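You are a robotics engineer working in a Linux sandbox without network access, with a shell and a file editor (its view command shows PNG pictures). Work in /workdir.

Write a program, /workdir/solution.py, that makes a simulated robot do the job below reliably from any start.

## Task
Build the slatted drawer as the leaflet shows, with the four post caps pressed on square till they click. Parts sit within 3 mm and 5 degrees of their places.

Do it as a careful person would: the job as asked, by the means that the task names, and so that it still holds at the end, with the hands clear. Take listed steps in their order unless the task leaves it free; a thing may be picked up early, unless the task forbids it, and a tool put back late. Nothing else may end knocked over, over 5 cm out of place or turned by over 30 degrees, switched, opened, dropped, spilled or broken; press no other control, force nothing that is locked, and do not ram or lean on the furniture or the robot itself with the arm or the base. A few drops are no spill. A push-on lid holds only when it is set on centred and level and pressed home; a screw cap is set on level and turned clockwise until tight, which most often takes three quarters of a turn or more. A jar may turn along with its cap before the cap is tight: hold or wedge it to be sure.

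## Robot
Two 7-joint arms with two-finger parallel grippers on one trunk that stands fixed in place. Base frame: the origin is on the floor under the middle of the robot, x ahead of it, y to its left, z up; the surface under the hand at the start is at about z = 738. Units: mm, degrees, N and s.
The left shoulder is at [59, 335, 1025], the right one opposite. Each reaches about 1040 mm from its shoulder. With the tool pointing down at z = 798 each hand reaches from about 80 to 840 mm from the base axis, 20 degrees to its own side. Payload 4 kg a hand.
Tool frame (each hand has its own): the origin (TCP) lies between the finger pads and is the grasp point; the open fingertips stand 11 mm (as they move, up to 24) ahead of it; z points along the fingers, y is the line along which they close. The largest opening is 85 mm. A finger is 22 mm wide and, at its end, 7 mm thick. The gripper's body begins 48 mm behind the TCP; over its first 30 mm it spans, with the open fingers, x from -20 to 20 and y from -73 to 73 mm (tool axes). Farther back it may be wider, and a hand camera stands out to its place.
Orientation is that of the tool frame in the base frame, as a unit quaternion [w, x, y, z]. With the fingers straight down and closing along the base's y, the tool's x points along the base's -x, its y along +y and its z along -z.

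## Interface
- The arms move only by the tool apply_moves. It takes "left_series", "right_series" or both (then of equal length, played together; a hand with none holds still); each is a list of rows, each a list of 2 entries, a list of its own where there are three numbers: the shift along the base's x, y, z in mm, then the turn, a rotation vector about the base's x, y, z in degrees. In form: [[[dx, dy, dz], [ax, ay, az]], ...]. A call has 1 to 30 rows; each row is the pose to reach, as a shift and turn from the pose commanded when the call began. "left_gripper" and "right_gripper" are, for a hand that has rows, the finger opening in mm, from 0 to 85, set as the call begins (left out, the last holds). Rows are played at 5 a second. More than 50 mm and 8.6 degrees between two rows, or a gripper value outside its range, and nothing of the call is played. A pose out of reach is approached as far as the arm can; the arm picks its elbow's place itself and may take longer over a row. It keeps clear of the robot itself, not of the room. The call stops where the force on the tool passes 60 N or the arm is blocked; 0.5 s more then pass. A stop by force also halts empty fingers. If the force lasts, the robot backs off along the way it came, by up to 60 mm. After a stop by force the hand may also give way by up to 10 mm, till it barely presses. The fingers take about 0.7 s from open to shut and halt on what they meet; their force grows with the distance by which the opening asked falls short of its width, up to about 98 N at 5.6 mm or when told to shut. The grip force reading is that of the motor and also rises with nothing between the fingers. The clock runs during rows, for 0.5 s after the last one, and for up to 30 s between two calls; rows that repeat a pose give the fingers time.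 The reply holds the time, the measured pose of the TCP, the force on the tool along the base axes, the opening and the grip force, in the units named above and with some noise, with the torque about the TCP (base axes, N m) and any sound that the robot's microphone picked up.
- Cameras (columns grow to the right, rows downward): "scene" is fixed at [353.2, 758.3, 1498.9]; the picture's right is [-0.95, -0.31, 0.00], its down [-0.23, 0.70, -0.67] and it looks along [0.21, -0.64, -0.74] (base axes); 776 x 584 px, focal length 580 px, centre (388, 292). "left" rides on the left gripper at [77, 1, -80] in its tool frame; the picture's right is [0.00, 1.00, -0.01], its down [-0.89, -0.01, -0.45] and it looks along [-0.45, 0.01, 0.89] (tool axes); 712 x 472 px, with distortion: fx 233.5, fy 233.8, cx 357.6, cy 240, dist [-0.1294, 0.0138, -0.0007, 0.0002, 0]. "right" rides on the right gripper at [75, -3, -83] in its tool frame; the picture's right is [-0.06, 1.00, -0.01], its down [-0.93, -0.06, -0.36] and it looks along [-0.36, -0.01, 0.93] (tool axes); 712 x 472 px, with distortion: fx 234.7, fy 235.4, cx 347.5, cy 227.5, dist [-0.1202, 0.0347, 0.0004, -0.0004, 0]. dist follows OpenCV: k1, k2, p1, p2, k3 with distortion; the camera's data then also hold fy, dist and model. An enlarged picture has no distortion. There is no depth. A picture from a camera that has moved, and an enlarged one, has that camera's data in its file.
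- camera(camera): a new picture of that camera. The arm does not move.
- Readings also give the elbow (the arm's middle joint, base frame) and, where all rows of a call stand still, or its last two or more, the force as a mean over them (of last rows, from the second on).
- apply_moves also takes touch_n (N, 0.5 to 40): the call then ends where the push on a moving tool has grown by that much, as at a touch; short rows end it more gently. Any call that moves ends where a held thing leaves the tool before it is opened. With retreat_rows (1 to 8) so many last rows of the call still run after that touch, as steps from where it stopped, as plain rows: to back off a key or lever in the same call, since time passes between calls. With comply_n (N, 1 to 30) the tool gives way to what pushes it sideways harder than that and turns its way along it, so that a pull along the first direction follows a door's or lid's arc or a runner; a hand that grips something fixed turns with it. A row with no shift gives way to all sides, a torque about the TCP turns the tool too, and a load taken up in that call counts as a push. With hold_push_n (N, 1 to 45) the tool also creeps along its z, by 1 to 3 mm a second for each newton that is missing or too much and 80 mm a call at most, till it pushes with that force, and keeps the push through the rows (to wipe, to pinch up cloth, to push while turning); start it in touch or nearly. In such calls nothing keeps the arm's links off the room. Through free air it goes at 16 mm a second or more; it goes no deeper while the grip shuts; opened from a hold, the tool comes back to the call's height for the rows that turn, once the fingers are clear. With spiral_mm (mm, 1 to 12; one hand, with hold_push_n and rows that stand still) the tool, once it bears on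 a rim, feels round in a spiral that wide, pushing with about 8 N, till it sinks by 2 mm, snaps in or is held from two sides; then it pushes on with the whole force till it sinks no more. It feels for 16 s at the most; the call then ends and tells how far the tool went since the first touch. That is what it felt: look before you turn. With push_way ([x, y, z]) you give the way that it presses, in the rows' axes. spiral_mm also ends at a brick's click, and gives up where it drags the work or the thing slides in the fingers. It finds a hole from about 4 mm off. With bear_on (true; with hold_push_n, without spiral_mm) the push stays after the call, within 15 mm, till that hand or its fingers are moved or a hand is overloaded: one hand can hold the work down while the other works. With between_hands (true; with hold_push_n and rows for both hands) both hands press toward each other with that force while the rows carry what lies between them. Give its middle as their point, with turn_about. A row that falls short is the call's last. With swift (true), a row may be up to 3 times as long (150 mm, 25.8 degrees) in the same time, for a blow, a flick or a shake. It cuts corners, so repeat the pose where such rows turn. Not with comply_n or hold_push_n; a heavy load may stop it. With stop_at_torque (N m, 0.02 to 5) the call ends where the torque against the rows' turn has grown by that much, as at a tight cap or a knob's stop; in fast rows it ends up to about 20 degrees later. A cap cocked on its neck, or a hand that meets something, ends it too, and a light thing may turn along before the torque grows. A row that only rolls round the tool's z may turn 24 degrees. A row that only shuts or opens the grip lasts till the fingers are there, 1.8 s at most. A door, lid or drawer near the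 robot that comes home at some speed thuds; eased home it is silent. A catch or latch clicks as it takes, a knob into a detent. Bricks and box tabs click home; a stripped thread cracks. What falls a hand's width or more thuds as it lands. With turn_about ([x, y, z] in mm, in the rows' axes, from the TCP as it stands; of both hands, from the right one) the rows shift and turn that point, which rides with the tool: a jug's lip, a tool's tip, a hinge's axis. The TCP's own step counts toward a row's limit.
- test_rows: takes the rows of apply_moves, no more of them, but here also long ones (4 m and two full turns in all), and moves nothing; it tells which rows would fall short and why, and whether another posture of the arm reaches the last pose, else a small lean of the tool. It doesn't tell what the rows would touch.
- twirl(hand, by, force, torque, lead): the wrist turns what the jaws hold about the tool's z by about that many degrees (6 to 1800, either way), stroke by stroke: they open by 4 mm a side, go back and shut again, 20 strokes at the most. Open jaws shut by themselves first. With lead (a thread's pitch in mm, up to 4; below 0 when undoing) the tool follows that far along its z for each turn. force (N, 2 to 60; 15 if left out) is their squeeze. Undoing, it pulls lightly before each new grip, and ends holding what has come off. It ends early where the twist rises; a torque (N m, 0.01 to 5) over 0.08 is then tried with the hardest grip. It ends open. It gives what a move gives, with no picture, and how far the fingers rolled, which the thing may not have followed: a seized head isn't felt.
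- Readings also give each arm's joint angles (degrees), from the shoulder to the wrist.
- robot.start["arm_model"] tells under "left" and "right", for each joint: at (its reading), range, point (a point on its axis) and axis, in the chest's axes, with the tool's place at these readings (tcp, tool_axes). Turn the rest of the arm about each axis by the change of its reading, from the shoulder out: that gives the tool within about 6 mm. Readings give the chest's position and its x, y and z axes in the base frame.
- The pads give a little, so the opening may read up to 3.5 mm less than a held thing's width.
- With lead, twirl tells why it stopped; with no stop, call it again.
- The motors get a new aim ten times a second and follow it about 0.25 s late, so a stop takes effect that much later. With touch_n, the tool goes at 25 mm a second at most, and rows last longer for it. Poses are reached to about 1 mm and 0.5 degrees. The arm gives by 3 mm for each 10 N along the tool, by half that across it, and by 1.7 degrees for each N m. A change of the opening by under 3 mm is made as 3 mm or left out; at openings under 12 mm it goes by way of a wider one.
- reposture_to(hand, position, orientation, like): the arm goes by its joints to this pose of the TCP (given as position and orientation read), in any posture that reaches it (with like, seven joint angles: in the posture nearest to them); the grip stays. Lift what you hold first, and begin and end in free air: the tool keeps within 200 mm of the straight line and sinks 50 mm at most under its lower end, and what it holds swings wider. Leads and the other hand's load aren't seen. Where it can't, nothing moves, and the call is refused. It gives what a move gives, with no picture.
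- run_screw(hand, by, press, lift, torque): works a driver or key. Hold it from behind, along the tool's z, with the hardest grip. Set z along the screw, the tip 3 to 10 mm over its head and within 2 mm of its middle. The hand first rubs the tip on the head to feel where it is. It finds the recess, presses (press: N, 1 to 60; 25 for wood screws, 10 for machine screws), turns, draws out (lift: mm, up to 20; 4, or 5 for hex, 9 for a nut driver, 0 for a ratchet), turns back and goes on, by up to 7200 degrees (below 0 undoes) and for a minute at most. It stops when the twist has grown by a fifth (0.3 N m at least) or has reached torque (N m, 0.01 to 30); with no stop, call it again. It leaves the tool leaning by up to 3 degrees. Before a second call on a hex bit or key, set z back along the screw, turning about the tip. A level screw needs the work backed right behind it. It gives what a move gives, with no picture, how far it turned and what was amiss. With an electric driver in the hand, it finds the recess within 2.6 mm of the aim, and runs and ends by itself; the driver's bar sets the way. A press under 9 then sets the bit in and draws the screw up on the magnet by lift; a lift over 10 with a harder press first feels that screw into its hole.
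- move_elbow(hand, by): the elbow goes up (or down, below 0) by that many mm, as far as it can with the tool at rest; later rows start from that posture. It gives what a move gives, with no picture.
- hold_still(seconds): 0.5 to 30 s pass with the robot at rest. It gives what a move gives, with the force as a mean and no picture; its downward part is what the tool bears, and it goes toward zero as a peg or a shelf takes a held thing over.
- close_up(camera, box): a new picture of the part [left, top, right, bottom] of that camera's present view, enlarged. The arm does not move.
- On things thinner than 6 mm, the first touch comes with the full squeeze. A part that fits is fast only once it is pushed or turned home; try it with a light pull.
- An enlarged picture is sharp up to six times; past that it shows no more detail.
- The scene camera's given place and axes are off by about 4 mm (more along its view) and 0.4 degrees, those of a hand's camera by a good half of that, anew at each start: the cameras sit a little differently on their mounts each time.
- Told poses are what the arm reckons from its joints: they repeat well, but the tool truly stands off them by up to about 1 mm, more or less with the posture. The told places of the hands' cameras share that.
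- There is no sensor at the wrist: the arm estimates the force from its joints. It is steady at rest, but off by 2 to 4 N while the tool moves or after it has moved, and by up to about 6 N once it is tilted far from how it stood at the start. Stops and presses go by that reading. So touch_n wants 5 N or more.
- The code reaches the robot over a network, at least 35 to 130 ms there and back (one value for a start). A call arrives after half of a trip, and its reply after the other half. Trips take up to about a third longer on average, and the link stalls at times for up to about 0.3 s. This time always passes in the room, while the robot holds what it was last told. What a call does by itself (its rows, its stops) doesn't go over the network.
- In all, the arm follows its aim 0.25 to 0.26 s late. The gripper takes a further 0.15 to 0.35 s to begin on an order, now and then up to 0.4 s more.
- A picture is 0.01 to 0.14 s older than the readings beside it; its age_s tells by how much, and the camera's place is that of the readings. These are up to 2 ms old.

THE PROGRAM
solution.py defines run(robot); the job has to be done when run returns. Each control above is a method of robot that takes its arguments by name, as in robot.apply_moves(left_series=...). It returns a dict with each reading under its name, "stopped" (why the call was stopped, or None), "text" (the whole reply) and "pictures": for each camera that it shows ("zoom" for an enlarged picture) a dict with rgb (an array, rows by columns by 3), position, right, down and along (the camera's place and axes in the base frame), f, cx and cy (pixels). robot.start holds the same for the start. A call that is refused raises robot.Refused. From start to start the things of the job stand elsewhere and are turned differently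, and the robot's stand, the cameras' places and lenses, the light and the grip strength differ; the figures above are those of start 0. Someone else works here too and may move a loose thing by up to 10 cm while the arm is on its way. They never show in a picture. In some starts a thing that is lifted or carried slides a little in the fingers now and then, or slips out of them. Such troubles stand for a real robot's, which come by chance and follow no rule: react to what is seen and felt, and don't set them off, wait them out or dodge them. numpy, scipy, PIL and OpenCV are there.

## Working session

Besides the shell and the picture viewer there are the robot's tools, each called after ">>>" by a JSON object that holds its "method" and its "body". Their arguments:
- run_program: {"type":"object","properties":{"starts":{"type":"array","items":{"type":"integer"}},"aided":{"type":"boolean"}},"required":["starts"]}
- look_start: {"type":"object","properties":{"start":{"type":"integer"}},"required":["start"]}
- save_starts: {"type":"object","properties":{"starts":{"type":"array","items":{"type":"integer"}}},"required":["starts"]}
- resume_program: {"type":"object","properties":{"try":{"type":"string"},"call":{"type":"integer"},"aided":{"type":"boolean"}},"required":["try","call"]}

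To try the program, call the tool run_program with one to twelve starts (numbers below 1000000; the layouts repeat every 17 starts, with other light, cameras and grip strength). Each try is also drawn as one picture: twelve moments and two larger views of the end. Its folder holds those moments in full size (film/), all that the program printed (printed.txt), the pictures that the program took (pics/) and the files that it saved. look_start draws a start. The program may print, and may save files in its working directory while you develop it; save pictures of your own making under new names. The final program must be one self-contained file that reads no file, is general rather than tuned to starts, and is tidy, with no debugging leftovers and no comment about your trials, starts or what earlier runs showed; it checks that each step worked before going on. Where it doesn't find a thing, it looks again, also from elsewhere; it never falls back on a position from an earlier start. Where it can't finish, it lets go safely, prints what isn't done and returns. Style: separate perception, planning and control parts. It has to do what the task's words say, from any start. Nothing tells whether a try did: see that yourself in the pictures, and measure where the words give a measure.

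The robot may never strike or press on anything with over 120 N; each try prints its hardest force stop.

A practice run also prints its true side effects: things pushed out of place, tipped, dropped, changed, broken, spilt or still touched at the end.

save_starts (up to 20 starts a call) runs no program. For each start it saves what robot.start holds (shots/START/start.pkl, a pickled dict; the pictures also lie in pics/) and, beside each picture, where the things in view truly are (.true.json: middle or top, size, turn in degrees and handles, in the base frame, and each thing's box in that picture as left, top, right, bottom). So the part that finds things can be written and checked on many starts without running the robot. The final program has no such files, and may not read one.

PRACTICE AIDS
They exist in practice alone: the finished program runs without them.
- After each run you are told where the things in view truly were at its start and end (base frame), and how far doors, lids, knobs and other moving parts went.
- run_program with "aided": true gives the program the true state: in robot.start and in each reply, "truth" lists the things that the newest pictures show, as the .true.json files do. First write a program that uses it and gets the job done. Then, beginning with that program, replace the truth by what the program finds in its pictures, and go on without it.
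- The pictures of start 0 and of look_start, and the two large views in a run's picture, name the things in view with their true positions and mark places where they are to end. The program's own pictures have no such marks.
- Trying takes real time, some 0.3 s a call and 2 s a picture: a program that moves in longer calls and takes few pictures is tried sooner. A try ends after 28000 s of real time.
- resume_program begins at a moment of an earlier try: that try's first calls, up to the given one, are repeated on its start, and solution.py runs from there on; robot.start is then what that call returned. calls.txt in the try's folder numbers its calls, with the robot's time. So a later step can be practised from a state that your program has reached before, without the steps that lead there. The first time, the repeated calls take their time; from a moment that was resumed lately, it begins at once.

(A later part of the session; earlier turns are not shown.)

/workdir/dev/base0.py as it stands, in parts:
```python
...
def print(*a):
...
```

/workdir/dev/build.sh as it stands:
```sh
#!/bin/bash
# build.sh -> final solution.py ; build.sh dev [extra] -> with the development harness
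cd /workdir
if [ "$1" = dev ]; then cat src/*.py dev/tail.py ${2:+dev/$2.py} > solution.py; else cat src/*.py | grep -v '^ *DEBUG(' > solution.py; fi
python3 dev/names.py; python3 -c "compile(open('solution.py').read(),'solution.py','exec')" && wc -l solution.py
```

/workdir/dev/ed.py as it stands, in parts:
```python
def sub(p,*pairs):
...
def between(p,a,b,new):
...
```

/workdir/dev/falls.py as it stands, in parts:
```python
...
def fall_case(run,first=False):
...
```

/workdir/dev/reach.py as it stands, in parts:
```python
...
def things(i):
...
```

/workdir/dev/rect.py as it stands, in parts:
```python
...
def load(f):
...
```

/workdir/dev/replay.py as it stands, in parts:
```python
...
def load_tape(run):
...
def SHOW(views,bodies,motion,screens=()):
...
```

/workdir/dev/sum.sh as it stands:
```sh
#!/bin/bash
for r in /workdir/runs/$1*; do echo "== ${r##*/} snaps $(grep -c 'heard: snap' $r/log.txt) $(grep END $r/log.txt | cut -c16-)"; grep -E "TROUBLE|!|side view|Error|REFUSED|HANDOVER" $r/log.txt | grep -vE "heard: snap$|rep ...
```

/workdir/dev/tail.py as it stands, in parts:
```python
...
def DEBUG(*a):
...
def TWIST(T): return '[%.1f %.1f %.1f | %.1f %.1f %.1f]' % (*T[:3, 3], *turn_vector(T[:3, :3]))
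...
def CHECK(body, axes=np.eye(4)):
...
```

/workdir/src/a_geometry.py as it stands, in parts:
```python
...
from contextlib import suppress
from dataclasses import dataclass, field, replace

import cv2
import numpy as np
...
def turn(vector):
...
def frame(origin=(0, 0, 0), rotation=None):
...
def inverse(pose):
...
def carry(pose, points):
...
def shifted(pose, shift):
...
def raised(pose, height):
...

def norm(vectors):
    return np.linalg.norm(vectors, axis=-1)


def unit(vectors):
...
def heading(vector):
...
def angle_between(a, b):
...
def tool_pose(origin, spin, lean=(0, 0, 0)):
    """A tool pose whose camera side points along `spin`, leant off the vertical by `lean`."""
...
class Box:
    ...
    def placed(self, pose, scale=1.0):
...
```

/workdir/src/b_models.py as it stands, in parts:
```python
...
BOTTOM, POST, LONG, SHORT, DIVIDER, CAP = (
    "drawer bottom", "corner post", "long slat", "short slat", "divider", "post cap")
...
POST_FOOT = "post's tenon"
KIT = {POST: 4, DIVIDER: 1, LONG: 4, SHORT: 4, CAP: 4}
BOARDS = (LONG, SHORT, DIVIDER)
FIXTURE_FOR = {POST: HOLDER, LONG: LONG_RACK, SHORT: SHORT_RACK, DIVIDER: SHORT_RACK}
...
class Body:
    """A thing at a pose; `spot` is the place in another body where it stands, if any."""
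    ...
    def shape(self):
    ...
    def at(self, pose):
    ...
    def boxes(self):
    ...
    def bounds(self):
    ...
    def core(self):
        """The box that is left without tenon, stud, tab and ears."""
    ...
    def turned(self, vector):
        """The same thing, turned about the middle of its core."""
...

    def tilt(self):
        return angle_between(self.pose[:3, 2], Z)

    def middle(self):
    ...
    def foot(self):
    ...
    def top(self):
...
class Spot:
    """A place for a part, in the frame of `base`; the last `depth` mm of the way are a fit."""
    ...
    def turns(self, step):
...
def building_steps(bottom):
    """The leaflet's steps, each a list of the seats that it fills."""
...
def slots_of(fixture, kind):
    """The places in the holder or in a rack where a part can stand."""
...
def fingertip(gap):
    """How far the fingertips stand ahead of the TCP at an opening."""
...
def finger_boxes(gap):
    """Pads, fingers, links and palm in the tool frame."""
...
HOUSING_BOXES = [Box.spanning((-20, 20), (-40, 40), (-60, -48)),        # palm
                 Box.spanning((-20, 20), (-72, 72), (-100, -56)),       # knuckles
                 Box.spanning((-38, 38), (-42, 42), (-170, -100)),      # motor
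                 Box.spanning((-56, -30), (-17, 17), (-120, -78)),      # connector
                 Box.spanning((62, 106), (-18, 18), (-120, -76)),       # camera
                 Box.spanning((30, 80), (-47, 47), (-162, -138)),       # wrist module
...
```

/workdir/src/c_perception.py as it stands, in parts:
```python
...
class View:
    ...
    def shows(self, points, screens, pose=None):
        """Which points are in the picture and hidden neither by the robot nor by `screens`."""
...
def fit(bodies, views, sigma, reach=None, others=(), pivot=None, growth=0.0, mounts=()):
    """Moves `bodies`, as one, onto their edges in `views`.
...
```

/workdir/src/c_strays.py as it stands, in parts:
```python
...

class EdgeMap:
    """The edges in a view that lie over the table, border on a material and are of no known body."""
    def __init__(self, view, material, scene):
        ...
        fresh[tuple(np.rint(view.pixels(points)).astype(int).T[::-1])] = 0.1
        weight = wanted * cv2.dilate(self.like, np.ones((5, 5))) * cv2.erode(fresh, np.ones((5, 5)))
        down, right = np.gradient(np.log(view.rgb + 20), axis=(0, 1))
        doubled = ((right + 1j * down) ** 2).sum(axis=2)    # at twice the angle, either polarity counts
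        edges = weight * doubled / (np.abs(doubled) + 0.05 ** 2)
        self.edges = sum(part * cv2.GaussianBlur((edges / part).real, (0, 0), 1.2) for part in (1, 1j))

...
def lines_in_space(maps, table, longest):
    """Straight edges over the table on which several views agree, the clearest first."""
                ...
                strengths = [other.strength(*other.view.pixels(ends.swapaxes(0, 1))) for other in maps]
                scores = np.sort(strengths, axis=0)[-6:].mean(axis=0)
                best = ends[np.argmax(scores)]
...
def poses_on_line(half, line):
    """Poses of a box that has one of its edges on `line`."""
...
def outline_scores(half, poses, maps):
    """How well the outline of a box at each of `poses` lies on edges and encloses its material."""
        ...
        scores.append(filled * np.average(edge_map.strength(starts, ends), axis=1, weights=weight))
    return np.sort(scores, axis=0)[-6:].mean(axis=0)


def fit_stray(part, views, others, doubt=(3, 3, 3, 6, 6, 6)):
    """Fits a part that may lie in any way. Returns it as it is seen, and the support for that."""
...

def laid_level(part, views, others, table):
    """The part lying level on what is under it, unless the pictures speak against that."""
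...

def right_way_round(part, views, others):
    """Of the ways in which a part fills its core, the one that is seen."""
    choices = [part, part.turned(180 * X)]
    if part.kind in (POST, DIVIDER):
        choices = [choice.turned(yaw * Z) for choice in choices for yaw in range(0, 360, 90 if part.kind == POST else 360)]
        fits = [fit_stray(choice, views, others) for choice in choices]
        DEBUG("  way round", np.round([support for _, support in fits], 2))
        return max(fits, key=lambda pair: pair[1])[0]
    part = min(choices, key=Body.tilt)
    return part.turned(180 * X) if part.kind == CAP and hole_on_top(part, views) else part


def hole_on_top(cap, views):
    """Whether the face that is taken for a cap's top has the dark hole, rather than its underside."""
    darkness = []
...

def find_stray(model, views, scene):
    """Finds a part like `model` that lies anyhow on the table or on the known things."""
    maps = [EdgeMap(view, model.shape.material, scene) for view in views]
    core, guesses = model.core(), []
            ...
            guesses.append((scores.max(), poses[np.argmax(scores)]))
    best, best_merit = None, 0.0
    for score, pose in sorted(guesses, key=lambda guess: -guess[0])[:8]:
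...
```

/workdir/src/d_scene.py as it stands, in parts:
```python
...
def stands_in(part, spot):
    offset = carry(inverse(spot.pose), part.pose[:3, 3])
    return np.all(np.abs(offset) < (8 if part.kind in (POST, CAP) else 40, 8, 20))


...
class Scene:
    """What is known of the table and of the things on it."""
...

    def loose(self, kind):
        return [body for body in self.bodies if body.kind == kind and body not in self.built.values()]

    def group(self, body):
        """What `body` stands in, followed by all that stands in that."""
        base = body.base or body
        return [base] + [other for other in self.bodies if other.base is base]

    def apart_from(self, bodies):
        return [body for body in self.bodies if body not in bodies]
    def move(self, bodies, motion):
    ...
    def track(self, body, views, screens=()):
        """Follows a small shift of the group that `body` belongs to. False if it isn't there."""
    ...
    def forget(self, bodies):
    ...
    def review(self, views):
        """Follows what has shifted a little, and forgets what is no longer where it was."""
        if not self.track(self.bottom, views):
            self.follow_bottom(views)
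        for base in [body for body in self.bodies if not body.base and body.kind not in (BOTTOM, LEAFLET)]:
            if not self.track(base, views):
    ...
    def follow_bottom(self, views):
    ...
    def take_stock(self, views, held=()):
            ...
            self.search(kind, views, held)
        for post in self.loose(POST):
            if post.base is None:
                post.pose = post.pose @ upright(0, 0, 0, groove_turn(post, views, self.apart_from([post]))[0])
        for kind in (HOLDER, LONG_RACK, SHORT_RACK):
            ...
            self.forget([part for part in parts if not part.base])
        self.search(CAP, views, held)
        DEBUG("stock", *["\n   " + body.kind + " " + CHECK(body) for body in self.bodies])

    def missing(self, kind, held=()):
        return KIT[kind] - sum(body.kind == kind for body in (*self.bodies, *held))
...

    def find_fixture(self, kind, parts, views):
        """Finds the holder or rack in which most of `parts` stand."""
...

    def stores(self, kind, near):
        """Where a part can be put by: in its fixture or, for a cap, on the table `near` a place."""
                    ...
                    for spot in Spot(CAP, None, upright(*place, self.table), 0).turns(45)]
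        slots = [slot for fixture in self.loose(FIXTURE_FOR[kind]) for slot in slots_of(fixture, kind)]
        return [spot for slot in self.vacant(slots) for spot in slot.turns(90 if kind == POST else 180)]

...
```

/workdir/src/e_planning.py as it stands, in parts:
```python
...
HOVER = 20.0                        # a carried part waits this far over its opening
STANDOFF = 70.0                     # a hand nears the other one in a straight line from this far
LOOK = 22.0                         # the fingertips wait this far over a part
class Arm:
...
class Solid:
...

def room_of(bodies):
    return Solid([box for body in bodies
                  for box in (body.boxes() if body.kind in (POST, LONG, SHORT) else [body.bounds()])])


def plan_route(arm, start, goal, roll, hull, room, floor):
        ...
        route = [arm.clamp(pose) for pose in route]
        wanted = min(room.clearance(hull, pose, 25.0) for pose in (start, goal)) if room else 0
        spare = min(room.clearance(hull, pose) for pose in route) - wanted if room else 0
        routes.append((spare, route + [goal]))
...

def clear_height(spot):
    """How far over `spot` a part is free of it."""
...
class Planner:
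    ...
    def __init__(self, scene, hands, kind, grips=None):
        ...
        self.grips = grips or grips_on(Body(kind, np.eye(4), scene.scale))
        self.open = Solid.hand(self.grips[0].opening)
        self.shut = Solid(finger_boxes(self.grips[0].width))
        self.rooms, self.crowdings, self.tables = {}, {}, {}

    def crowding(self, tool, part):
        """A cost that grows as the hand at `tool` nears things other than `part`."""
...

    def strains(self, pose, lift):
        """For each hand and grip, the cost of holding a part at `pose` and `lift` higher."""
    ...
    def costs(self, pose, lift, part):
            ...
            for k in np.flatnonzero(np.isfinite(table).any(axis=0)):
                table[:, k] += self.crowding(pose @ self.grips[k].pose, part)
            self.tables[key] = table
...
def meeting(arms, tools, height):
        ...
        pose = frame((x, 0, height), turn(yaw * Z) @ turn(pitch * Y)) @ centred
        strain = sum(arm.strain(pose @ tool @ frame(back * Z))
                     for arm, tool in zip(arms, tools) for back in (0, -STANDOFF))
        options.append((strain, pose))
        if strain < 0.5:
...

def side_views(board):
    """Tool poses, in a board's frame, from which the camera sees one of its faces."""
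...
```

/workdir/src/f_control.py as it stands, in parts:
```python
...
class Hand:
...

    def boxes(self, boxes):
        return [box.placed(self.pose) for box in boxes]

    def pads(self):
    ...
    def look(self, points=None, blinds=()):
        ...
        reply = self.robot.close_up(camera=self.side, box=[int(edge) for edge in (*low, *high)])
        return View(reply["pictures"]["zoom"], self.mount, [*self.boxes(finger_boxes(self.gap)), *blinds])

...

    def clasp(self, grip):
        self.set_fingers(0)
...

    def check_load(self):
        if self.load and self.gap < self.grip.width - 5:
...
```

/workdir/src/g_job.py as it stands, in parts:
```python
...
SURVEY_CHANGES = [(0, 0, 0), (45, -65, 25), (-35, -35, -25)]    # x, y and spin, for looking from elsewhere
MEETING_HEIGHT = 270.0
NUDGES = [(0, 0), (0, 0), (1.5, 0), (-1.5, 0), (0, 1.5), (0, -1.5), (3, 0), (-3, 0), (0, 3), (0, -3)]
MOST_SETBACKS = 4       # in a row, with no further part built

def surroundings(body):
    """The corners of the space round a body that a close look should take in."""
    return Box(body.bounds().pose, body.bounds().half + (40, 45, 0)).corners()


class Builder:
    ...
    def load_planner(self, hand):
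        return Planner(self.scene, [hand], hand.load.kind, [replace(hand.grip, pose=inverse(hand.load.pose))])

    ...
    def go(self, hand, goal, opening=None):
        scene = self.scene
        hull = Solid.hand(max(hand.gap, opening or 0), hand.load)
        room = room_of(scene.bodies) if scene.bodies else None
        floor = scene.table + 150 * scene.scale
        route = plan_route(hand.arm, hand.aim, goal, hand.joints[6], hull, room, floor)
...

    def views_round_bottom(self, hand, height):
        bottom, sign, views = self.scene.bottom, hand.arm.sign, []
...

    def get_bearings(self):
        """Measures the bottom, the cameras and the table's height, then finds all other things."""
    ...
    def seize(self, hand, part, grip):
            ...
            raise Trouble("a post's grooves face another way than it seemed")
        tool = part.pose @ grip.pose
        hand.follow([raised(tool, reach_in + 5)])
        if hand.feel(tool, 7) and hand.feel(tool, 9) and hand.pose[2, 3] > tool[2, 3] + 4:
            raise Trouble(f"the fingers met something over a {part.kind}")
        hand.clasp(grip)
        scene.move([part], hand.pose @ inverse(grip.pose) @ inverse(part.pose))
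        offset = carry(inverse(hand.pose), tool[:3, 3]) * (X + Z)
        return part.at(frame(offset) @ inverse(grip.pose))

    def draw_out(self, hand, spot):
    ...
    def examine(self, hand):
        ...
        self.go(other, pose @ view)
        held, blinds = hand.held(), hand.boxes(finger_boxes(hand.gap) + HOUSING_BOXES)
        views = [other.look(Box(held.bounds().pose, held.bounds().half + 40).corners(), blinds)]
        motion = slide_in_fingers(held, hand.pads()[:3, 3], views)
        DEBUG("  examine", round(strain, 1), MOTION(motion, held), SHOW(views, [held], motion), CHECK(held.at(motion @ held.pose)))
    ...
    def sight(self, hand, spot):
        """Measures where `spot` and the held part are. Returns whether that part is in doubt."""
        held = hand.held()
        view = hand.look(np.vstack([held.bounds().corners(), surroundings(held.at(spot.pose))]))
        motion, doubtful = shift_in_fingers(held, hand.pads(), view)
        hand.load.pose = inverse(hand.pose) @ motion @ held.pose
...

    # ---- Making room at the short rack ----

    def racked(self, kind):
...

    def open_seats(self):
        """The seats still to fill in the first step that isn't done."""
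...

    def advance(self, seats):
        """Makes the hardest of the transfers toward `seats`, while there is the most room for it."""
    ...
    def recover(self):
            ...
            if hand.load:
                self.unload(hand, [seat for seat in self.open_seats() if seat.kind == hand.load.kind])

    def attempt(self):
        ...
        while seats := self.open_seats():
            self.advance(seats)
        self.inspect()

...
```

View /workdir/dev/m.jpg

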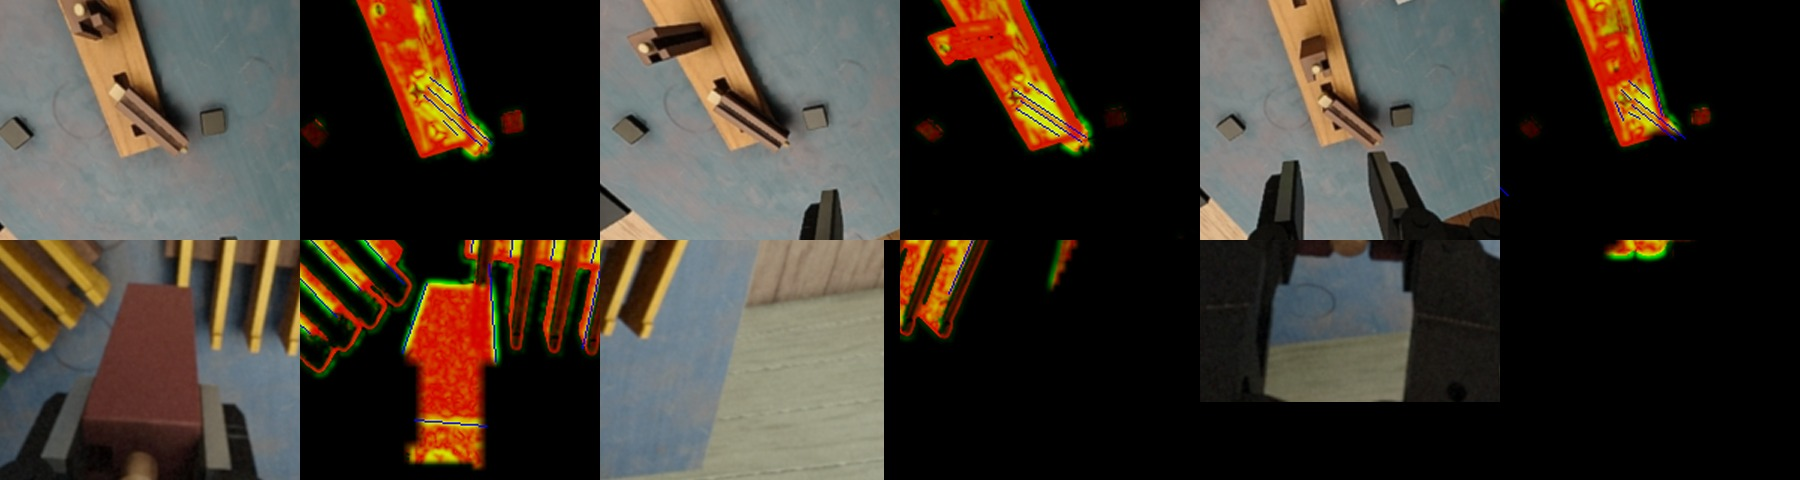

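```bash
cd /workdir && cat > /tmp/a.py <<'EOF'
exec(open('/workdir/dev/falls.py').read())
S,views,lost=fall_case('015_start4');S.review(views);t=[t for t in lost if t['name']==POST][0]
model=Body(POST,np.eye(4),S.scale);core=model.core()
maps=[EdgeMap(v,'red',S) for v in views]
L=lines_in_space(maps,S.table,2*core.half.max()+20);print(len(L))
for i,l in enumerate(L):
    if norm(l.mean(0)-t['centre'])<45:
        P=poses_on_line(core.half,l);sc=outline_scores(core.half,P,maps);k=np.argmax(sc);p,s=fit_stray(model.at(P[k]@inverse(core.pose)),views,S.bodies)
        print(i,np.round(l).tolist(),round(sc[k],2),np.round(P[k][:3,3]-t['centre']),round(s,2),CHECK(p))
print([round(float(v.shows(np.array([t['centre']]),[])[0])) for v in views])
EOF
OMP_NUM_THREADS=1 python3 /tmp/a.py | head -14
```

```text
220
126 [[464.0, -395.0, 794.0], [470.0, -491.0, 746.0]] 0.14 [ -3.  -3. -27.] 0.71 err(-0.9 -2.3 -19.5, 137.0 tilt 90)
133 [[502.0, -477.0, 794.0], [462.0, -377.0, 785.0]] 0.15 [-2. -3.  1.] 0.88 err(-0.7 -6.4 -2.3, 176.6 tilt 90)
135 [[501.0, -483.0, 791.0], [469.0, -391.0, 782.0]] 0.18 [-2. -4. -3.] 0.88 err(-0.9 -6.6 -2.6, 178.3 tilt 90)
139 [[494.0, -454.0, 791.0], [471.0, -388.0, 791.0]] 0.18 [ 0. -3.  2.] 0.88 err(-0.7 -6.3 -2.2, 173.2 tilt 90)
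141 [[450.0, -403.0, 770.0], [474.0, -461.0, 776.0]] 0.15 [ -4.  12. -23.] 0.72 err(-2.9 17.0 -21.6, -175.7 tilt 90)
151 [[454.0, -396.0, 743.0], [486.0, -489.0, 749.0]] 0.15 [ -6.  -8. -13.] 0.89 err(-3.7 -8.5 -16.9, -179.5 tilt 90)
155 [[474.0, -454.0, 797.0], [457.0, -397.0, 803.0]] 0.14 [ 2. 13.  4.] 0.78 err(5.4 9.4 2.5, -0.1 tilt 90)
157 [[476.0, -453.0, 797.0], [451.0, -395.0, 794.0]] 0.15 [ 3. 15.  1.] 0.75 err(1.6 14.1 -2.4, -156.7 tilt 90)
168 [[461.0, -395.0, 788.0], [492.0, -449.0, 830.0]] 0.1 [17. 32. 25.] 0.59 at(486 -405 797, 8)
180 [[476.0, -383.0, 770.0], [487.0, -417.0, 767.0]] 0.16 [ -1.  15. -19.] 0.68 err(-3.3 15.4 -16.4, 179.2 tilt 90)
193 [[466.0, -457.0, 761.0], [461.0, -433.0, 767.0]] 0.17 [ -8.  14. -28.] 0.7 at(465 -419 750, 176)
201 [[459.0, -422.0, 782.0], [451.0, -407.0, 779.0]] 0.16 [  1.  13. -11.] 0.78 err(0.2 13.6 -5.1, -150.9 tilt 90)
[0, 0, 0, 0, 0, 0, 0, 0, 1, 1, 0, 0, 1, 0, 1, 1]
```

```bash
cd /workdir && python3 - <<'EOF'
exec(open('dev/ed.py').read())
sub('src/a_geometry.py','from dataclasses import dataclass, field, replace\n','from dataclasses import dataclass, field, replace\nfrom functools import cache\n')
# ---- perception
sub('src/c_strays.py','np.sort(strengths, axis=0)[-6:]','np.sort(strengths, axis=0)[-WITNESSES:]','np.sort(scores, axis=0)[-6:]','np.sort(scores, axis=0)[-WITNESSES:]',
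'class EdgeMap:','''WITNESSES = 4       # so many views have to agree


class EdgeMap:''',
'''        weight = wanted * cv2.dilate(self.like, np.ones((5, 5))) * cv2.erode(fresh, np.ones((5, 5)))
''','''        zoom = max(1.0, 1.1 * view.focal / (eye[2] - scene.table))
        brush = np.ones((int(5 * zoom) | 1,) * 2)
        weight = wanted * cv2.dilate(self.like, brush) * cv2.erode(fresh, brush)
''','np.gradient(np.log(view.rgb + 20), axis=(0, 1))','np.gradient(zoom * np.log(cv2.GaussianBlur(view.rgb, (0, 0), zoom - 0.7) + 20), axis=(0, 1))',
'(0, 0), 1.2) for part','(0, 0), 1.2 * zoom) for part')
between('src/c_strays.py','def fit_stray','def laid_level','''def fit_stray(part, views, others, doubt=(3, 3, 3, 6, 6, 6), reach=None):
    """Fits a part that may lie in any way. Returns it as it is seen, and the support for that."""
    result = fit([part], views, doubt, reach, others, frame(part.middle()))
    return part.at(result.motion @ part.pose), result.support


''')
between('src/c_strays.py','def right_way_round','def hole_on_top','''def right_way_round(part, views, others):
    """Of the ways in which a part can fill its core, the one that is seen."""
    ways = [part, part.turned(180 * X)]
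    if part.kind == POST:
        feet = [fit_stray(replace(way, kind=POST_FOOT), views, [way, *others], (0.5, 0.5, 0.5, 0, 0, 0)) for way in ways]
        DEBUG("  tenon", np.round([support for _, support in feet], 2))
        ways = [ways[int(feet[1][1] > feet[0][1])].turned(yaw * Z) for yaw in (0, 90, 180, 270)]
    if part.kind in (POST, DIVIDER):
        return max((fit_stray(way, views, others) for way in ways), key=lambda pair: pair[1])[0]
    part = min(ways, key=Body.tilt)
    return part.turned(180 * X) if part.kind == CAP and hole_on_top(part, views) else part


''')
sub('src/c_strays.py','''def find_stray(model, views, scene):
    """Finds a part like `model` that lies anyhow on the table or on the known things."""
''','''def find_strays(model, views, scene):
    """What looks like `model`, lying anyhow on the table or on the known things; the likeliest first."""
''','[:60]:','[:80]:')
between('src/c_strays.py','    best, best_merit = None, 0.0',None,'''    tried, merits = [], {}
    for _, pose in sorted(guesses, key=lambda guess: -guess[0]):
        if len(tried) < 16 and sum(norm(pose[:3, 3] - place) < 60 for place in tried) < 6:
            tried.append(pose[:3, 3])
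            part, support = fit_stray(model.at(pose @ inverse(core.pose)), views, scene.bodies)
            merits[part] = support ** 3 * outline_scores(core.half, part.core().pose[None], maps)[0]
    strays = []
    for part in sorted(merits, key=merits.get, reverse=True):
        if merits[part] > 0.04 and all(norm(part.middle() - other.middle()) > 60 for other in strays):
            DEBUG("  stray", model.kind, round(merits[part], 2), round(part.tilt()), CHECK(part))
            strays.append(part)
    return strays
''')
# ---- scene
sub('src/d_scene.py','''    return np.all(np.abs(offset) < (8 if part.kind in (POST, CAP) else 40, 8, 20))
''','''    return part.tilt() < 5 and np.all(np.abs(offset) < (40 if part.kind in BOARDS else 8, 8, 20))
''','''    def loose(self, kind):
        return [body for body in self.bodies if body.kind == kind and body not in self.built.values()]
''','''    def loose(self, kind):
        """The things of a kind that stand as the kit is laid out, or that wait in the drawer."""
        return [body for body in self.apart_from([*self.built.values(), *self.strays()]) if body.kind == kind]

    def strays(self):
        """The parts that lie where they fell."""
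        return [part for part in self.bodies if part.kind in KIT and not part.base
                and (part.kind != CAP or part.tilt() > 3 or part.foot() > self.table + 3)]
''','''        if not self.track(self.bottom, views):
            self.follow_bottom(views)
''','''        self.forget(self.strays())
        if not self.track(self.bottom, views):
            self.follow_bottom(views)
''','''        for post in self.loose(POST):
            if post.base is None:
''','''        for post in self.strays():
            if post.kind == POST:
''','''        self.search(CAP, views, held)
''','''        self.search(CAP, views, held)
        for cap in self.loose(CAP):
            cap.pose = right_way_round(cap, views, ()).pose
''','''    def find_fixture(self''','''    def suspects(self, kind, views):
        return find_strays(Body(kind, np.eye(4), self.scale), views, self)

    def admit(self, part, views):
        """Takes a suspect on as a known part, if close `views` bear it out."""
        part, support = laid_level(right_way_round(part, views, self.bodies), views, self.bodies, self.table)
        DEBUG("  admit", part.kind, round(support, 2), round(part.tilt()), CHECK(part))
        if support > 0.75:
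            seats = [seat for step in building_steps(self.bottom) for seat in step if seat.kind == part.kind]
            for spot in self.vacant(seats + self.slots(part.kind)):
                if stands_in(part, spot) and abs(part.pose[2, 3] - spot.pose[2, 3]) < 5:
                    part.spot = spot
            self.bodies.append(part)
        return support > 0.75

    def find_fixture(self''','''        slots = [slot for fixture in self.loose(FIXTURE_FOR[kind]) for slot in slots_of(fixture, kind)]
        return [spot for slot in self.vacant(slots) for''','''        return [spot for slot in self.vacant(self.slots(kind)) for''','''    def stores(self''','''    def slots(self, kind):
        return [slot for fixture in self.loose(FIXTURE_FOR.get(kind)) for slot in slots_of(fixture, kind)]

    def stores(self''')
# ---- planning
sub('src/e_planning.py','''def room_of(bodies):
    return Solid([box for body in bodies
                  for box in (body.boxes() if body.kind in (POST, LONG, SHORT) else [body.bounds()])])
''','''@cache
def gripping_hand(opening, width):
    """The room that a hand needs to close from `opening` on `width`, in the tool frame."""
    return Solid(finger_boxes(opening) + finger_boxes(width) + HOUSING_BOXES)


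def room_of(bodies, boxes=()):
    return Solid([*boxes, *(box for body in bodies
                            for box in (body.boxes() if body.kind in (POST, LONG, SHORT) else [body.bounds()]))])
''','''def clear_height(spot):''','''def grips_round(part):
    """Grips from all sides, for a part that lies anyhow."""
    core, own, axes = part.at(np.eye(4)).core(), Solid(part.at(np.eye(4)).boxes()), np.eye(3)
    housing, grips = Solid(HOUSING_BOXES), []
    for closing, approach, along in itertools.permutations(range(3)):
        width, extent, slack = 2 * core.half[closing], 2 * core.half[approach], core.half[along] - PAD
        fingers, count = Solid(finger_boxes(width + 2)), int(slack / 16)
        for way, spin, tilt, step in itertools.product(
                (1, -1) if width < 81 else (), (1, -1), (0, 15, -15, 30, -30, 45, -45), range(-count, count + 1)):
            y, z, lean = spin * axes[closing], way * axes[approach], turn(tilt * Y)
            offset = step * slack / max(count, 1)
            inward = min(extent - 2.2, 2 * PAD) - extent / 2 - PAD * np.abs(lean[2]).sum()
            pose = (core.pose @ frame(offset * axes[along] + inward * z, np.column_stack([np.cross(y, z), y, z]) @ lean)
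                    @ frame((PAD - fingertip(width)) * Z))
            if own.clearance(fingers, pose, 1) > 0 and own.clearance(housing, pose, 6) > 5:
                cost = abs(offset) / 25 + (tilt / (8 if extent < 10 else 15)) ** 2
                grips.append(Grip(pose, width, min(width + 11, 85), cost))
    return sorted(grips, key=lambda grip: grip.cost)


def clear_height(spot):''','''        self.open = Solid.hand(self.grips[0].opening)
        self.shut = Solid(finger_boxes(self.grips[0].width))
''','','''self.crowding(pose @ self.grips[k].pose, part)''','''self.crowding(pose, self.grips[k], part)''')
between('src/e_planning.py','    def crowding(self','    def strains','''    def crowding(self, pose, grip, part):
        """A cost that grows as the hand that grips a part at `pose` nears things other than `part`."""
        tool, hull = pose @ grip.pose, gripping_hand(grip.opening, grip.width)
        key = (tuple(np.round(tool[:3], 2).flat), part)
        if key not in self.crowdings:
            if part not in self.rooms:
                self.rooms[part] = room_of(self.scene.apart_from([part]))
            clear = self.rooms[part].clearance(hull, tool)
            low = carry(tool, hull.points)[:, 2].min() - self.scene.table
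            self.crowdings[key] = 12 / clear if clear > 2 and low > 0.5 else np.inf
        return self.crowdings[key]

''')
sub('src/e_planning.py','''        strain = sum(arm.strain(pose @ tool @ frame(back * Z))
                     for arm, tool in zip(arms, tools) for back in (0, -STANDOFF))
''','''        strain = sum(arm.strain(pose @ tool) for arm, tool in zip(arms, tools))
        if np.isfinite(strain):
            strain += sum(arm.strain(backed(pose @ tool, STANDOFF)) for arm, tool in zip(arms, tools))
''','''def side_views(board):''','''class Relay:
    """Plans how a part goes from hand to hand until it is held so that it can be put in."""

    def __init__(self, scene, hands, part, seats):
        self.scene, self.hands, self.part = scene, hands, part
        self.grips = grips_round(part)
        planner = Planner(scene, hands, part.kind)
        stops = scene.stopovers(seats[0]) if seats else scene.stores(part.kind, part.middle())
        costs = np.min([np.full((len(hands), len(planner.grips)), np.inf),
                        *(planner.put_costs(part, goal) for seat in seats for goal in seat.turns(part.shape.symmetry)),
                        *(planner.put_costs(part, stop) + planner.REGRIP_COST for stop in stops)], axis=0)
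        own = part.at(np.eye(4))
        tops = [own, own.turned(180 * X)] if part.kind in (LONG, SHORT) else [own]
        self.last_grips = {hand: [replace(planner.grips[k], pose=top.pose @ planner.grips[k].pose)
                                  for k in np.argsort(row)[:30] if np.isfinite(row[k]) for top in tops]
                           for hand, row in zip(hands, costs)}

    def meet(self, giver, hold, taker, grip):
        """The part's pose in which `taker` can take it with `grip`, if there is any."""
        hulls = [gripping_hand(each.opening, each.width) for each in (hold, grip)]
        if (55 < angle_between(hold.pose[:3, 2], grip.pose[:3, 2]) < 175
                and hulls[0].clearance(hulls[1], inverse(hold.pose) @ grip.pose, 4) > 2.5):
            strain, pose = meeting([giver.arm, taker.arm], [hold.pose, grip.pose], self.scene.table + MEETING_HEIGHT)
            if np.isfinite(strain):
                return pose
        return None

    def hand_over(self, giver, hold, legs):
        """The other hand's grip and the part's pose for the first of so many hand-overs, or None."""
        taker = self.hands[giver is self.hands[0]]
        for grip in self.last_grips[taker] if legs == 1 else self.grips[:40]:
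            pose = self.meet(giver, hold, taker, grip)
            if pose is not None and (legs == 1 or self.hand_over(taker, grip, legs - 1)):
                return grip, pose
        return None

    def pick_up(self):
        """The hand and the grip with which to take the part from where it lies, or None."""
        costs = Planner(self.scene, self.hands, self.part.kind, self.grips).pick_costs(self.part)
        options = [(cost + 8 * legs, legs, hand, grip) for hand, row in zip(self.hands, costs)
                   for cost, grip in zip(row, self.grips) if np.isfinite(cost) for legs in (1, 2)]
        for cost, legs, hand, grip in sorted(options, key=lambda option: option[0])[:40]:
            if self.hand_over(hand, grip, legs):
                DEBUG("  pick up", self.part.kind, hand.side, round(cost - 8 * legs, 1), "legs", legs, "width", round(grip.width), "lean", round(angle_between((self.part.pose @ grip.pose)[:3, 2], -Z)), len(options) // 2)
                return hand, grip
        return None


def side_views(board):''','''STANDOFF = 70.0  ''','''MEETING_HEIGHT = 270.0              # over the table, where the hands meet
STANDOFF = 70.0  ''')
sub('src/a_geometry.py','''def norm(vectors)''','''def backed(tool, distance):
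    return tool @ frame(-distance * Z)


def norm(vectors)''')
sub('src/g_job.py','MEETING_HEIGHT = 270.0\n','')
EOF
cat > /tmp/a.py <<'EOF'
exec(open('/workdir/dev/replay.py').read())
from types import SimpleNamespace as NS
from multiprocessing import Pool
st=load_tape('015_start0')[0][2]
class H:
    def __init__(s,side): s.side=side;s.arm=Arm(side,st)
hands=[H('left'),H('right')]
def one(c):
    global DEBUG
    run,table,scale,outline,bs=c;out=[];L=[];DEBUG=lambda *a:L.append(' '.join(map(str,a)))
    S=Scene();S.table,S.scale,S.outline=table,scale,outline;B=[Body(b[0],b[1],scale) for b in bs];S.bottom=B[0]
    for b,t in zip(B,bs): b.spot=t[2] and Spot(t[2][0],None if t[2][1] is None else B[t[2][1]],*t[2][2:])
    for b,t in zip(B,bs):
        if t[4]:
            S.bodies=[x for x,u in zip(B,bs) if not u[4]]+[b];S.built={x.spot:x for x,u in zip(B,bs) if u[3]}
            if b not in S.strays(): continue
            seats=S.vacant([s for s in next(([s for s in stp if s.kind==b.kind] for stp in building_steps(S.bottom) if S.vacant([s for s in stp if s.kind==b.kind])),[])])
            t0=time.process_time();L.clear();r=Relay(S,hands,b,seats).pick_up()
            out.append('%s %s tilt %d %s %.0fs %s'%(run[9:],b.kind,b.tilt(),np.round(b.middle()),time.process_time()-t0,L[-1][10+len(b.kind):] if r else 'NO'))
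    return out
with Pool(2) as P:
    for o in P.map(one,pickle.load(open('/tmp/strays.pkl','rb')),1): print('\n'.join(o))
EOF
time OMP_NUM_THREADS=1 python3 /tmp/a.py
```

```text
0 divider tilt 89 [689. 128. 742.] 1s  left 3.2 legs 1 width 75 lean 0 8
0 long slat tilt 59 [471. 386. 777.] 1s NO
0 long slat tilt 26 [337. 207. 763.] 1s  left 0.4 legs 1 width 8 lean 27 279
0 short slat tilt 15 [544. -52. 779.] 1s  left 0.8 legs 1 width 8 lean 15 61
0 corner post tilt 89 [390.  17. 751.] 1s  left 0.5 legs 1 width 26 lean 0 86
0 post cap tilt 179 [410. -75. 745.] 1s  left 0.8 legs 1 width 30 lean 0 37
1 divider tilt 0 [627. 296. 778.] 1s  left 7.4 legs 1 width 7 lean 30 19
1 long slat tilt 77 [414. 305. 755.] 1s  left 1.9 legs 1 width 35 lean 14 66
1 long slat tilt 89 [439. 427. 774.] 1s  left 0.4 legs 1 width 7 lean 76 102
1 short slat tilt 89 [562. 381. 741.] 1s  left 2.6 legs 1 width 35 lean 0 12
10 divider tilt 89 [745. 248. 741.] 1s  left 2.8 legs 1 width 70 lean 0 9
10 long slat tilt 27 [474. 219. 758.] 1s  left 2.5 legs 1 width 7 lean 27 27
10 short slat tilt 0 [583. -15. 775.] 1s  left 1.4 legs 1 width 7 lean 0 99
10 corner post tilt 89 [698. -80. 750.] 0s  right 0.5 legs 1 width 24 lean 0 6
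11 divider tilt 0 [569. 330. 808.] 1s NO
11 long slat tilt 1 [497. 244. 786.] 1s  left 0.7 legs 1 width 8 lean 1 135
11 short slat tilt 89 [471. 311. 769.] 1s  left 5.2 legs 1 width 37 lean 0 43
11 corner post tilt 0 [523.  59. 804.] 1s  right 2.7 legs 1 width 26 lean 75 100
12 divider tilt 83 [600. 256. 764.] 1s  left 3.5 legs 1 width 73 lean 16 12
12 long slat tilt 89 [411. 297. 745.] 1s  left 4.4 legs 1 width 36 lean 0 9
12 short slat tilt 0 [674. 366. 791.] 1s NO
12 corner post tilt 97 [ 456. -418.  761.] 1s  right 1.7 legs 1 width 25 lean 8 42
12 post cap tilt 0 [451.  54. 764.] 1s  left 4.9 legs 2 width 29 lean 0 33
14 divider tilt 89 [658. 254. 735.] 1s NO
14 long slat tilt 90 [522. 177. 751.] 1s  left 4.7 legs 1 width 34 lean 0 59
14 short slat tilt 90 [525.  83. 751.] 1s  left 5.7 legs 1 width 34 lean 0 50
14 corner post tilt 90 [ 422. -159.  744.] 0s  left 0.6 legs 1 width 24 lean 0 46
14 post cap tilt 179 [ 368. -101.  738.] 1s  left 0.4 legs 1 width 28 lean 0 36
3 divider tilt 67 [586. 184. 771.] 1s  left 6.3 legs 1 width 76 lean 23 7
3 long slat tilt 89 [376. 263. 751.] 1s  right 3.1 legs 1 width 37 lean 0 71
3 short slat tilt 21 [352. -93. 760.] 1s  left 0.4 legs 1 width 8 lean 22 169
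3 corner post tilt 90 [ 482. -148.  760.] 1s  left 0.4 legs 1 width 26 lean 0 81
3 post cap tilt 179 [ 533. -199.  754.] 1s  right 0.4 legs 1 width 30 lean 0 31
4 divider tilt 90 [542. -90. 777.] 1s  left 10.3 legs 1 width 79 lean 42 5
4 long slat tilt 59 [332. 222. 783.] 1s NO
4 short slat tilt 0 [ 395. -136.  784.] 1s  left 0.6 legs 1 width 8 lean 0 96
4 corner post tilt 91 [366. 168. 780.] 1s NO
7 divider tilt 90 [718. 136. 748.] 1s  left 3.0 legs 1 width 70 lean 0 17
7 long slat tilt 90 [435. 279. 748.] 2s  left 1.4 legs 1 width 35 lean 0 65
7 short slat tilt 0 [646. 261. 765.] 1s  left 2.5 legs 1 width 8 lean 0 22
7 post cap tilt 179 [465. -58. 751.] 1s  left 2.5 legs 1 width 28 lean 15 11
8 divider tilt 92 [461. 188. 754.] 1s  right 4.0 legs 1 width 76 lean 7 30
8 long slat tilt 89 [358. 100. 752.] 1s  right 4.3 legs 1 width 37 lean 0 117
8 short slat tilt 74 [375. 205. 753.] 1s NO
8 corner post tilt 89 [ 354. -104.  744.] 1s  left 1.4 legs 1 width 26 lean 0 38
9 divider tilt 89 [632. 338. 763.] 1s  left 2.7 legs 1 width 73 lean 13 8
9 long slat tilt 9 [505. 351. 776.] 1s  left 0.4 legs 1 width 8 lean 9 153
9 short slat tilt 0 [512.  80. 758.] 1s NO
9 post cap tilt 89 [458. -47. 751.] 2s  left 3.1 legs 1 width 14 lean 0 10
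108 corner post tilt 89 [ 521. -197.  761.] 1s  right 2.7 legs 1 width 25 lean 0 6
2 corner post tilt 90 [256. 244. 749.] 1s  right 0.4 legs 1 width 28 lean 0 57
5 corner post tilt 90 [ 487. -280.  744.] 1s  right 3.2 legs 1 width 26 lean 15 7
real	0m25.467s
user	0m49.734s
sys	0m0.060s
```

```bash
cd /workdir && python3 - <<'EOF'
exec(open('dev/ed.py').read())
between('src/e_planning.py','    def pick_up(self','def side_views','''    def pick_up(self):
        """The hand and the grip with which to take the part from where it lies, or None."""
        options = []
        for hand in self.hands:
            for grips, counts in ((self.last_grips[hand], (0,)), (self.grips, (1, 2))):
                costs = Planner(self.scene, [hand], self.part.kind, grips).pick_costs(self.part)[0]
                options += [(cost + 8 * legs, legs, hand, grip)
                            for cost, grip in zip(costs, grips) if np.isfinite(cost) for legs in counts]
        for cost, legs, hand, grip in sorted(options, key=lambda option: option[0])[:40]:
            if not legs or self.hand_over(hand, grip, legs):
                DEBUG("  pick up", self.part.kind, hand.side, round(cost - 8 * legs, 1), "legs", legs, "width", round(grip.width), "lean", round(angle_between((self.part.pose @ grip.pose)[:3, 2], -Z)), len(options) // 2)
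                return hand, grip
        return None


''')
between('src/f_control.py','    def clasp(self','    def check_load','''    def clasp(self, part, grip):
        """Feels its way in to a part and grips it. Returns the part as it lies in the tool frame."""
        tool = part.pose @ grip.pose
        if self.feel(tool, 7) and self.feel(tool, 9) and carry(inverse(tool), self.pose[:3, 3])[2] < -4:
            raise Trouble(f"the fingers met something over a {part.kind}")
        self.set_fingers(0)
        self.grip = grip
        DEBUG("  gripped", self.gap, round(grip.width, 1), self.reading("grasp_force"), self.reading("ft_force"))
        if not -4 < self.gap - grip.width < 2:
            raise Trouble(f"the {self.side} hand's grip failed")
        return part.at(frame(carry(inverse(self.pose), tool[:3, 3]) * (X + Z)) @ inverse(grip.pose))

    def withdraw(self, opening, distance):
        """Opens the fingers and backs off along them."""
        self.load = None
        self.set_fingers(opening)
        self.follow([self.arm.clamp(backed(self.aim, distance))])

''')
sub('src/f_control.py','''    def boxes(self, boxes):
        return [box.placed(self.pose) for box in boxes]
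''','''    def hold(self):
        """Its grip on the part that it holds, as that now lies."""
        return replace(self.grip, pose=inverse(self.load.pose))

    def boxes(self, housing=HOUSING_BOXES):
        return [box.placed(self.pose) for box in (*finger_boxes(self.gap), *housing)]
''','[*self.boxes(finger_boxes(self.gap)), *blinds]','[*self.boxes(housing=()), *blinds]')
sub('src/g_job.py','''def surroundings(body):
    """The corners of the space round a body that a close look should take in."""
    return Box(body.bounds().pose, body.bounds().half + (40, 45, 0)).corners()
''','''def surroundings(body, margin=(40, 45, 0)):
    """The corners of the space round a body that a close look should take in."""
    return Box(body.bounds().pose, body.bounds().half + margin).corners()
''','[replace(hand.grip, pose=inverse(hand.load.pose))]','[hand.hold()]',
'''        scene = self.scene
        hull = Solid.hand(max(hand.gap, opening or 0), hand.load)
        room = room_of(scene.bodies) if scene.bodies else None
''','''        scene, other = self.scene, self.partner(hand)
        hull = Solid.hand(max(hand.gap, opening or 0), hand.load)
        room = room_of(scene.bodies + ([other.held()] if other.load else []), other.boxes())
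''','''        tool = part.pose @ grip.pose
        hand.follow([raised(tool, reach_in + 5)])
        if hand.feel(tool, 7) and hand.feel(tool, 9) and hand.pose[2, 3] > tool[2, 3] + 4:
            raise Trouble(f"the fingers met something over a {part.kind}")
        hand.clasp(grip)
        scene.move([part], hand.pose @ inverse(grip.pose) @ inverse(part.pose))
        offset = carry(inverse(hand.pose), tool[:3, 3]) * (X + Z)
        return part.at(frame(offset) @ inverse(grip.pose))
''','''        hand.follow([raised(part.pose @ grip.pose, reach_in + 5)])
        load = hand.clasp(part, grip)
        scene.move([part], hand.pose @ inverse(grip.pose) @ inverse(part.pose))
        return load
''','''        held, blinds = hand.held(), hand.boxes(finger_boxes(hand.gap) + HOUSING_BOXES)
        views = [other.look(Box(held.bounds().pose, held.bounds().half + 40).corners(), blinds)]
''','''        held = hand.held()
        views = [other.look(surroundings(held, 40), hand.boxes())]
''','''    # ---- Making room at the short rack ----
''','''    # ---- Parts that fell, or that turned in the fingers ----

    def seek(self, kind, views):
        """Looks closely at what, in `views`, may be a fallen part. Returns whether it was one."""
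        scene = self.scene
        for suspect in scene.suspects(kind, views)[:3]:
            place = suspect.middle()
            close = self.views_round(self.hands[int(place[1] < 0)], place, scene.table + 185 - place[2])
            if any(scene.admit(part, close) for part in scene.suspects(kind, close)[:2]):
                return True
        return False

    def close_in(self, hand, part, grip, blinds=()):
        """Comes at a part along the fingers, looking twice, and takes it."""
        self.go(hand, hand.arm.clamp(backed(part.pose @ grip.pose, STANDOFF)), grip.opening)
        views = [hand.look(surroundings(part, 25), blinds)]
        hand.follow([backed(part.pose @ grip.pose, 48)])
        views.append(hand.look(surroundings(part, 25), blinds))
        seen, support = fit_stray(part, views, self.scene.apart_from([part]), (3, 3, 3, 2, 2, 2), (8, 8, 8, 0, 0, 0))
        DEBUG("  close in", part.kind, round(support, 2), TWIST(inverse(part.pose @ grip.pose) @ seen.pose @ grip.pose), CHECK(part, part.pose @ grip.pose), CHECK(seen, part.pose @ grip.pose), SHOW(views, [seen], np.eye(4)))
        try:
            if support < 0.55:
                raise Trouble(f"a {part.kind} is not where it was thought to be")
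            hand.follow([backed(seen.pose @ grip.pose, 36)])
            load = hand.clasp(seen, grip)
        except Trouble:
            hand.withdraw(grip.opening, 45)
            raise
        hand.load = min(load.ways_up(), key=lambda way: way.pose[2, 2])

    def retrieve(self, stray):
        """Picks a fallen part up and puts it in or by. False if the fingers can't get at it yet."""
        way = Relay(self.scene, self.hands, stray, self.open_seats(stray.kind)).pick_up()
        if way:
            hand, grip = way
            self.park(self.partner(hand))
            self.close_in(hand, stray, grip)
            self.scene.forget([stray])
            self.draw_out(hand, None)
            self.unload(hand, self.open_seats(stray.kind))
        return bool(way)

    def hand_over(self, giver, seats):
        """The other hand takes the part that `giver` holds."""
        taker, hold = self.partner(giver), giver.hold()
        relay = Relay(self.scene, self.hands, giver.held(), seats)
        way = relay.hand_over(giver, hold, 1) or relay.hand_over(giver, hold, 2)
        if not way:
            raise Trouble(f"a {giver.load.kind} cannot be held so that it goes in")
        grip, pose = way
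        DEBUG("HANDOVER", giver.load.kind, giver.side, np.round(pose[:3, 3]), round(angle_between(hold.pose[:3, 2], grip.pose[:3, 2])))
        self.travel(giver, pose @ hold.pose)
        self.close_in(taker, giver.held(), grip, giver.boxes())
        giver.withdraw(hold.opening, STANDOFF)

    def lay_down(self, hand):
        """Lays the held part on the freest place of the table."""
        scene, near = self.scene, np.array([480, 150 * hand.arm.sign])
        places = [place for radius in (125, 90, 60, 30) for place in scene.free_places(near, radius, 1)]
        pose = tool_pose((0, 0, 0), -90 * hand.arm.sign)
        hung = hand.load.at(pose @ hand.load.pose)
        pose = shifted(pose, [*[*places, near][0] - hung.middle()[:2], scene.table - hung.foot()])
        self.travel(hand, hand.arm.clamp(raised(pose, 130)))
        hand.feel(raised(pose, -10), 7)
        self.let_go(hand)

    # ---- Making room at the short rack ----
''')
between('src/g_job.py','    def views_round_bottom','    def get_bearings','''    def views_round(self, hand, place, height, points=None):
        """Pictures from four sides of a place, from `height` over it."""
        sign, views = hand.arm.sign, []
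        out = unit((place - hand.arm.shoulder) * (X + Y))
        aside = np.cross(Z, out)
        for spin, lean in ((-125, -10 * aside), (-80, 25 * sign * out - 15 * aside),
                           (0, -28 * aside), (125, -10 * aside)):
            pose = tool_pose(place + height * Z, heading(out) + sign * spin, lean)
            self.travel(hand, hand.arm.clamp(pose), 30)
            views.append(hand.look(points))
        return views

    def views_round_bottom(self, hand, height):
        bottom = self.scene.bottom
        corners = np.vstack([body.bounds().corners() for body in self.scene.group(bottom)])
        return self.views_round(hand, bottom.pose[:3, 3], height, corners)

''')
between('src/g_job.py','    def open_seats','    def advance','''    def open_seats(self, kind=None):
        """The seats still to fill in the first step that isn't done."""
        left = ([seat for seat in step if seat not in self.scene.built] for step in self.steps)
        return [seat for seat in next(filter(None, left), []) if kind in (None, seat.kind)]

    def unload(self, hand, seats):
        """Takes the part that a hand holds toward one of `seats`, or else puts it by."""
        for _ in range(4):
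            held, planner = hand.held(), self.load_planner(hand)
            ways = planner.next_transfers([held], seats) if seats else []
            if way := ways[0] if ways else planner.put_by(held):
                self.transfer(way)
                return
            try:
                self.hand_over(hand, seats)
            except Trouble:
                if hand.load:
                    self.lay_down(hand)
                raise
            hand = self.partner(hand)
        self.lay_down(hand)
        raise Trouble(f"there is no place in reach for a {held.kind}")

''')
sub('src/g_job.py','''                self.unload(hand, [seat for seat in self.open_seats() if seat.kind == hand.load.kind])
''','''                self.unload(hand, self.open_seats(hand.load.kind))
        for kind in KIT:
            while self.scene.missing(kind) and self.seek(kind, views):
                pass
''','''            self.advance(seats)
        self.inspect()''','''            if not any(self.retrieve(stray) for stray in self.scene.strays()):
                self.advance(seats)
        self.inspect()''')
sub('src/b_models.py','''    def tilt(self):''','''    def ways_up(self):
        """A slat is the same with either edge up."""
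        return [self, self.turned(180 * X)] if self.kind in (LONG, SHORT) else [self]

    def tilt(self):''')
sub('src/e_planning.py','''        own = part.at(np.eye(4))
        tops = [own, own.turned(180 * X)] if part.kind in (LONG, SHORT) else [own]
''','''        tops = part.at(np.eye(4)).ways_up()
''',''' for pose in (start, goal)) if room else 0''',''' for pose in (start, goal))''',''' - wanted if room else 0''',''' - wanted''')
EOF
cat > dev/x5.py <<'EOF'

# experiment: lets some parts fall on their way, to exercise the recovery
_x = dict(n=Counter(), rng=None, armed=False); _pick = Builder.pick; _follow = Hand.follow
def pick(self, hand, part, grip):
    _pick(self, hand, part, grip)
    if _x['rng'] is None:
        rng = _x['rng'] = np.random.default_rng(int(self.scene.scale * 1e7))
        _x['plan'] = {k: rng.integers(KIT[k]) for k in rng.choice([POST, LONG, SHORT, DIVIDER, CAP], 3, replace=False)}; DEBUG('PLAN', _x['plan'])
    _x['armed'] = _x['plan'].get(part.kind) == _x['n'][part.kind]; _x['n'][part.kind] += 1
def follow(self, poses, opening=None):
    if _x['armed'] and self.load and len(poses) > 3:
        _x['armed'] = False; route = pace([self.aim, *poses]); k = _x['rng'].integers(2, max(3, len(route) - 3)); kind = self.load.kind
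        self.play(route[:k]); self.load = None
        self.play(route[k:k + 3], min(85, self.grip.opening + 12)); self.set_fingers(0)
        raise Trouble('INDUCED fall of a %s at %d/%d' % (kind, k, len(route)))
    _follow(self, poses, opening)
Builder.pick = pick; Hand.follow = follow
EOF
sed -i 's/TROUBLE|!|side view|Error|REFUSED|HANDOVER/TROUBLE|!|side view|Error|REFUSED|HANDOVER|admit|pick up|close in/; s/heard: snap\$|/heard: (snap|thud)$|/' dev/sum.sh; dev/build.sh dev x5
```

```text
2478 solution.py
```

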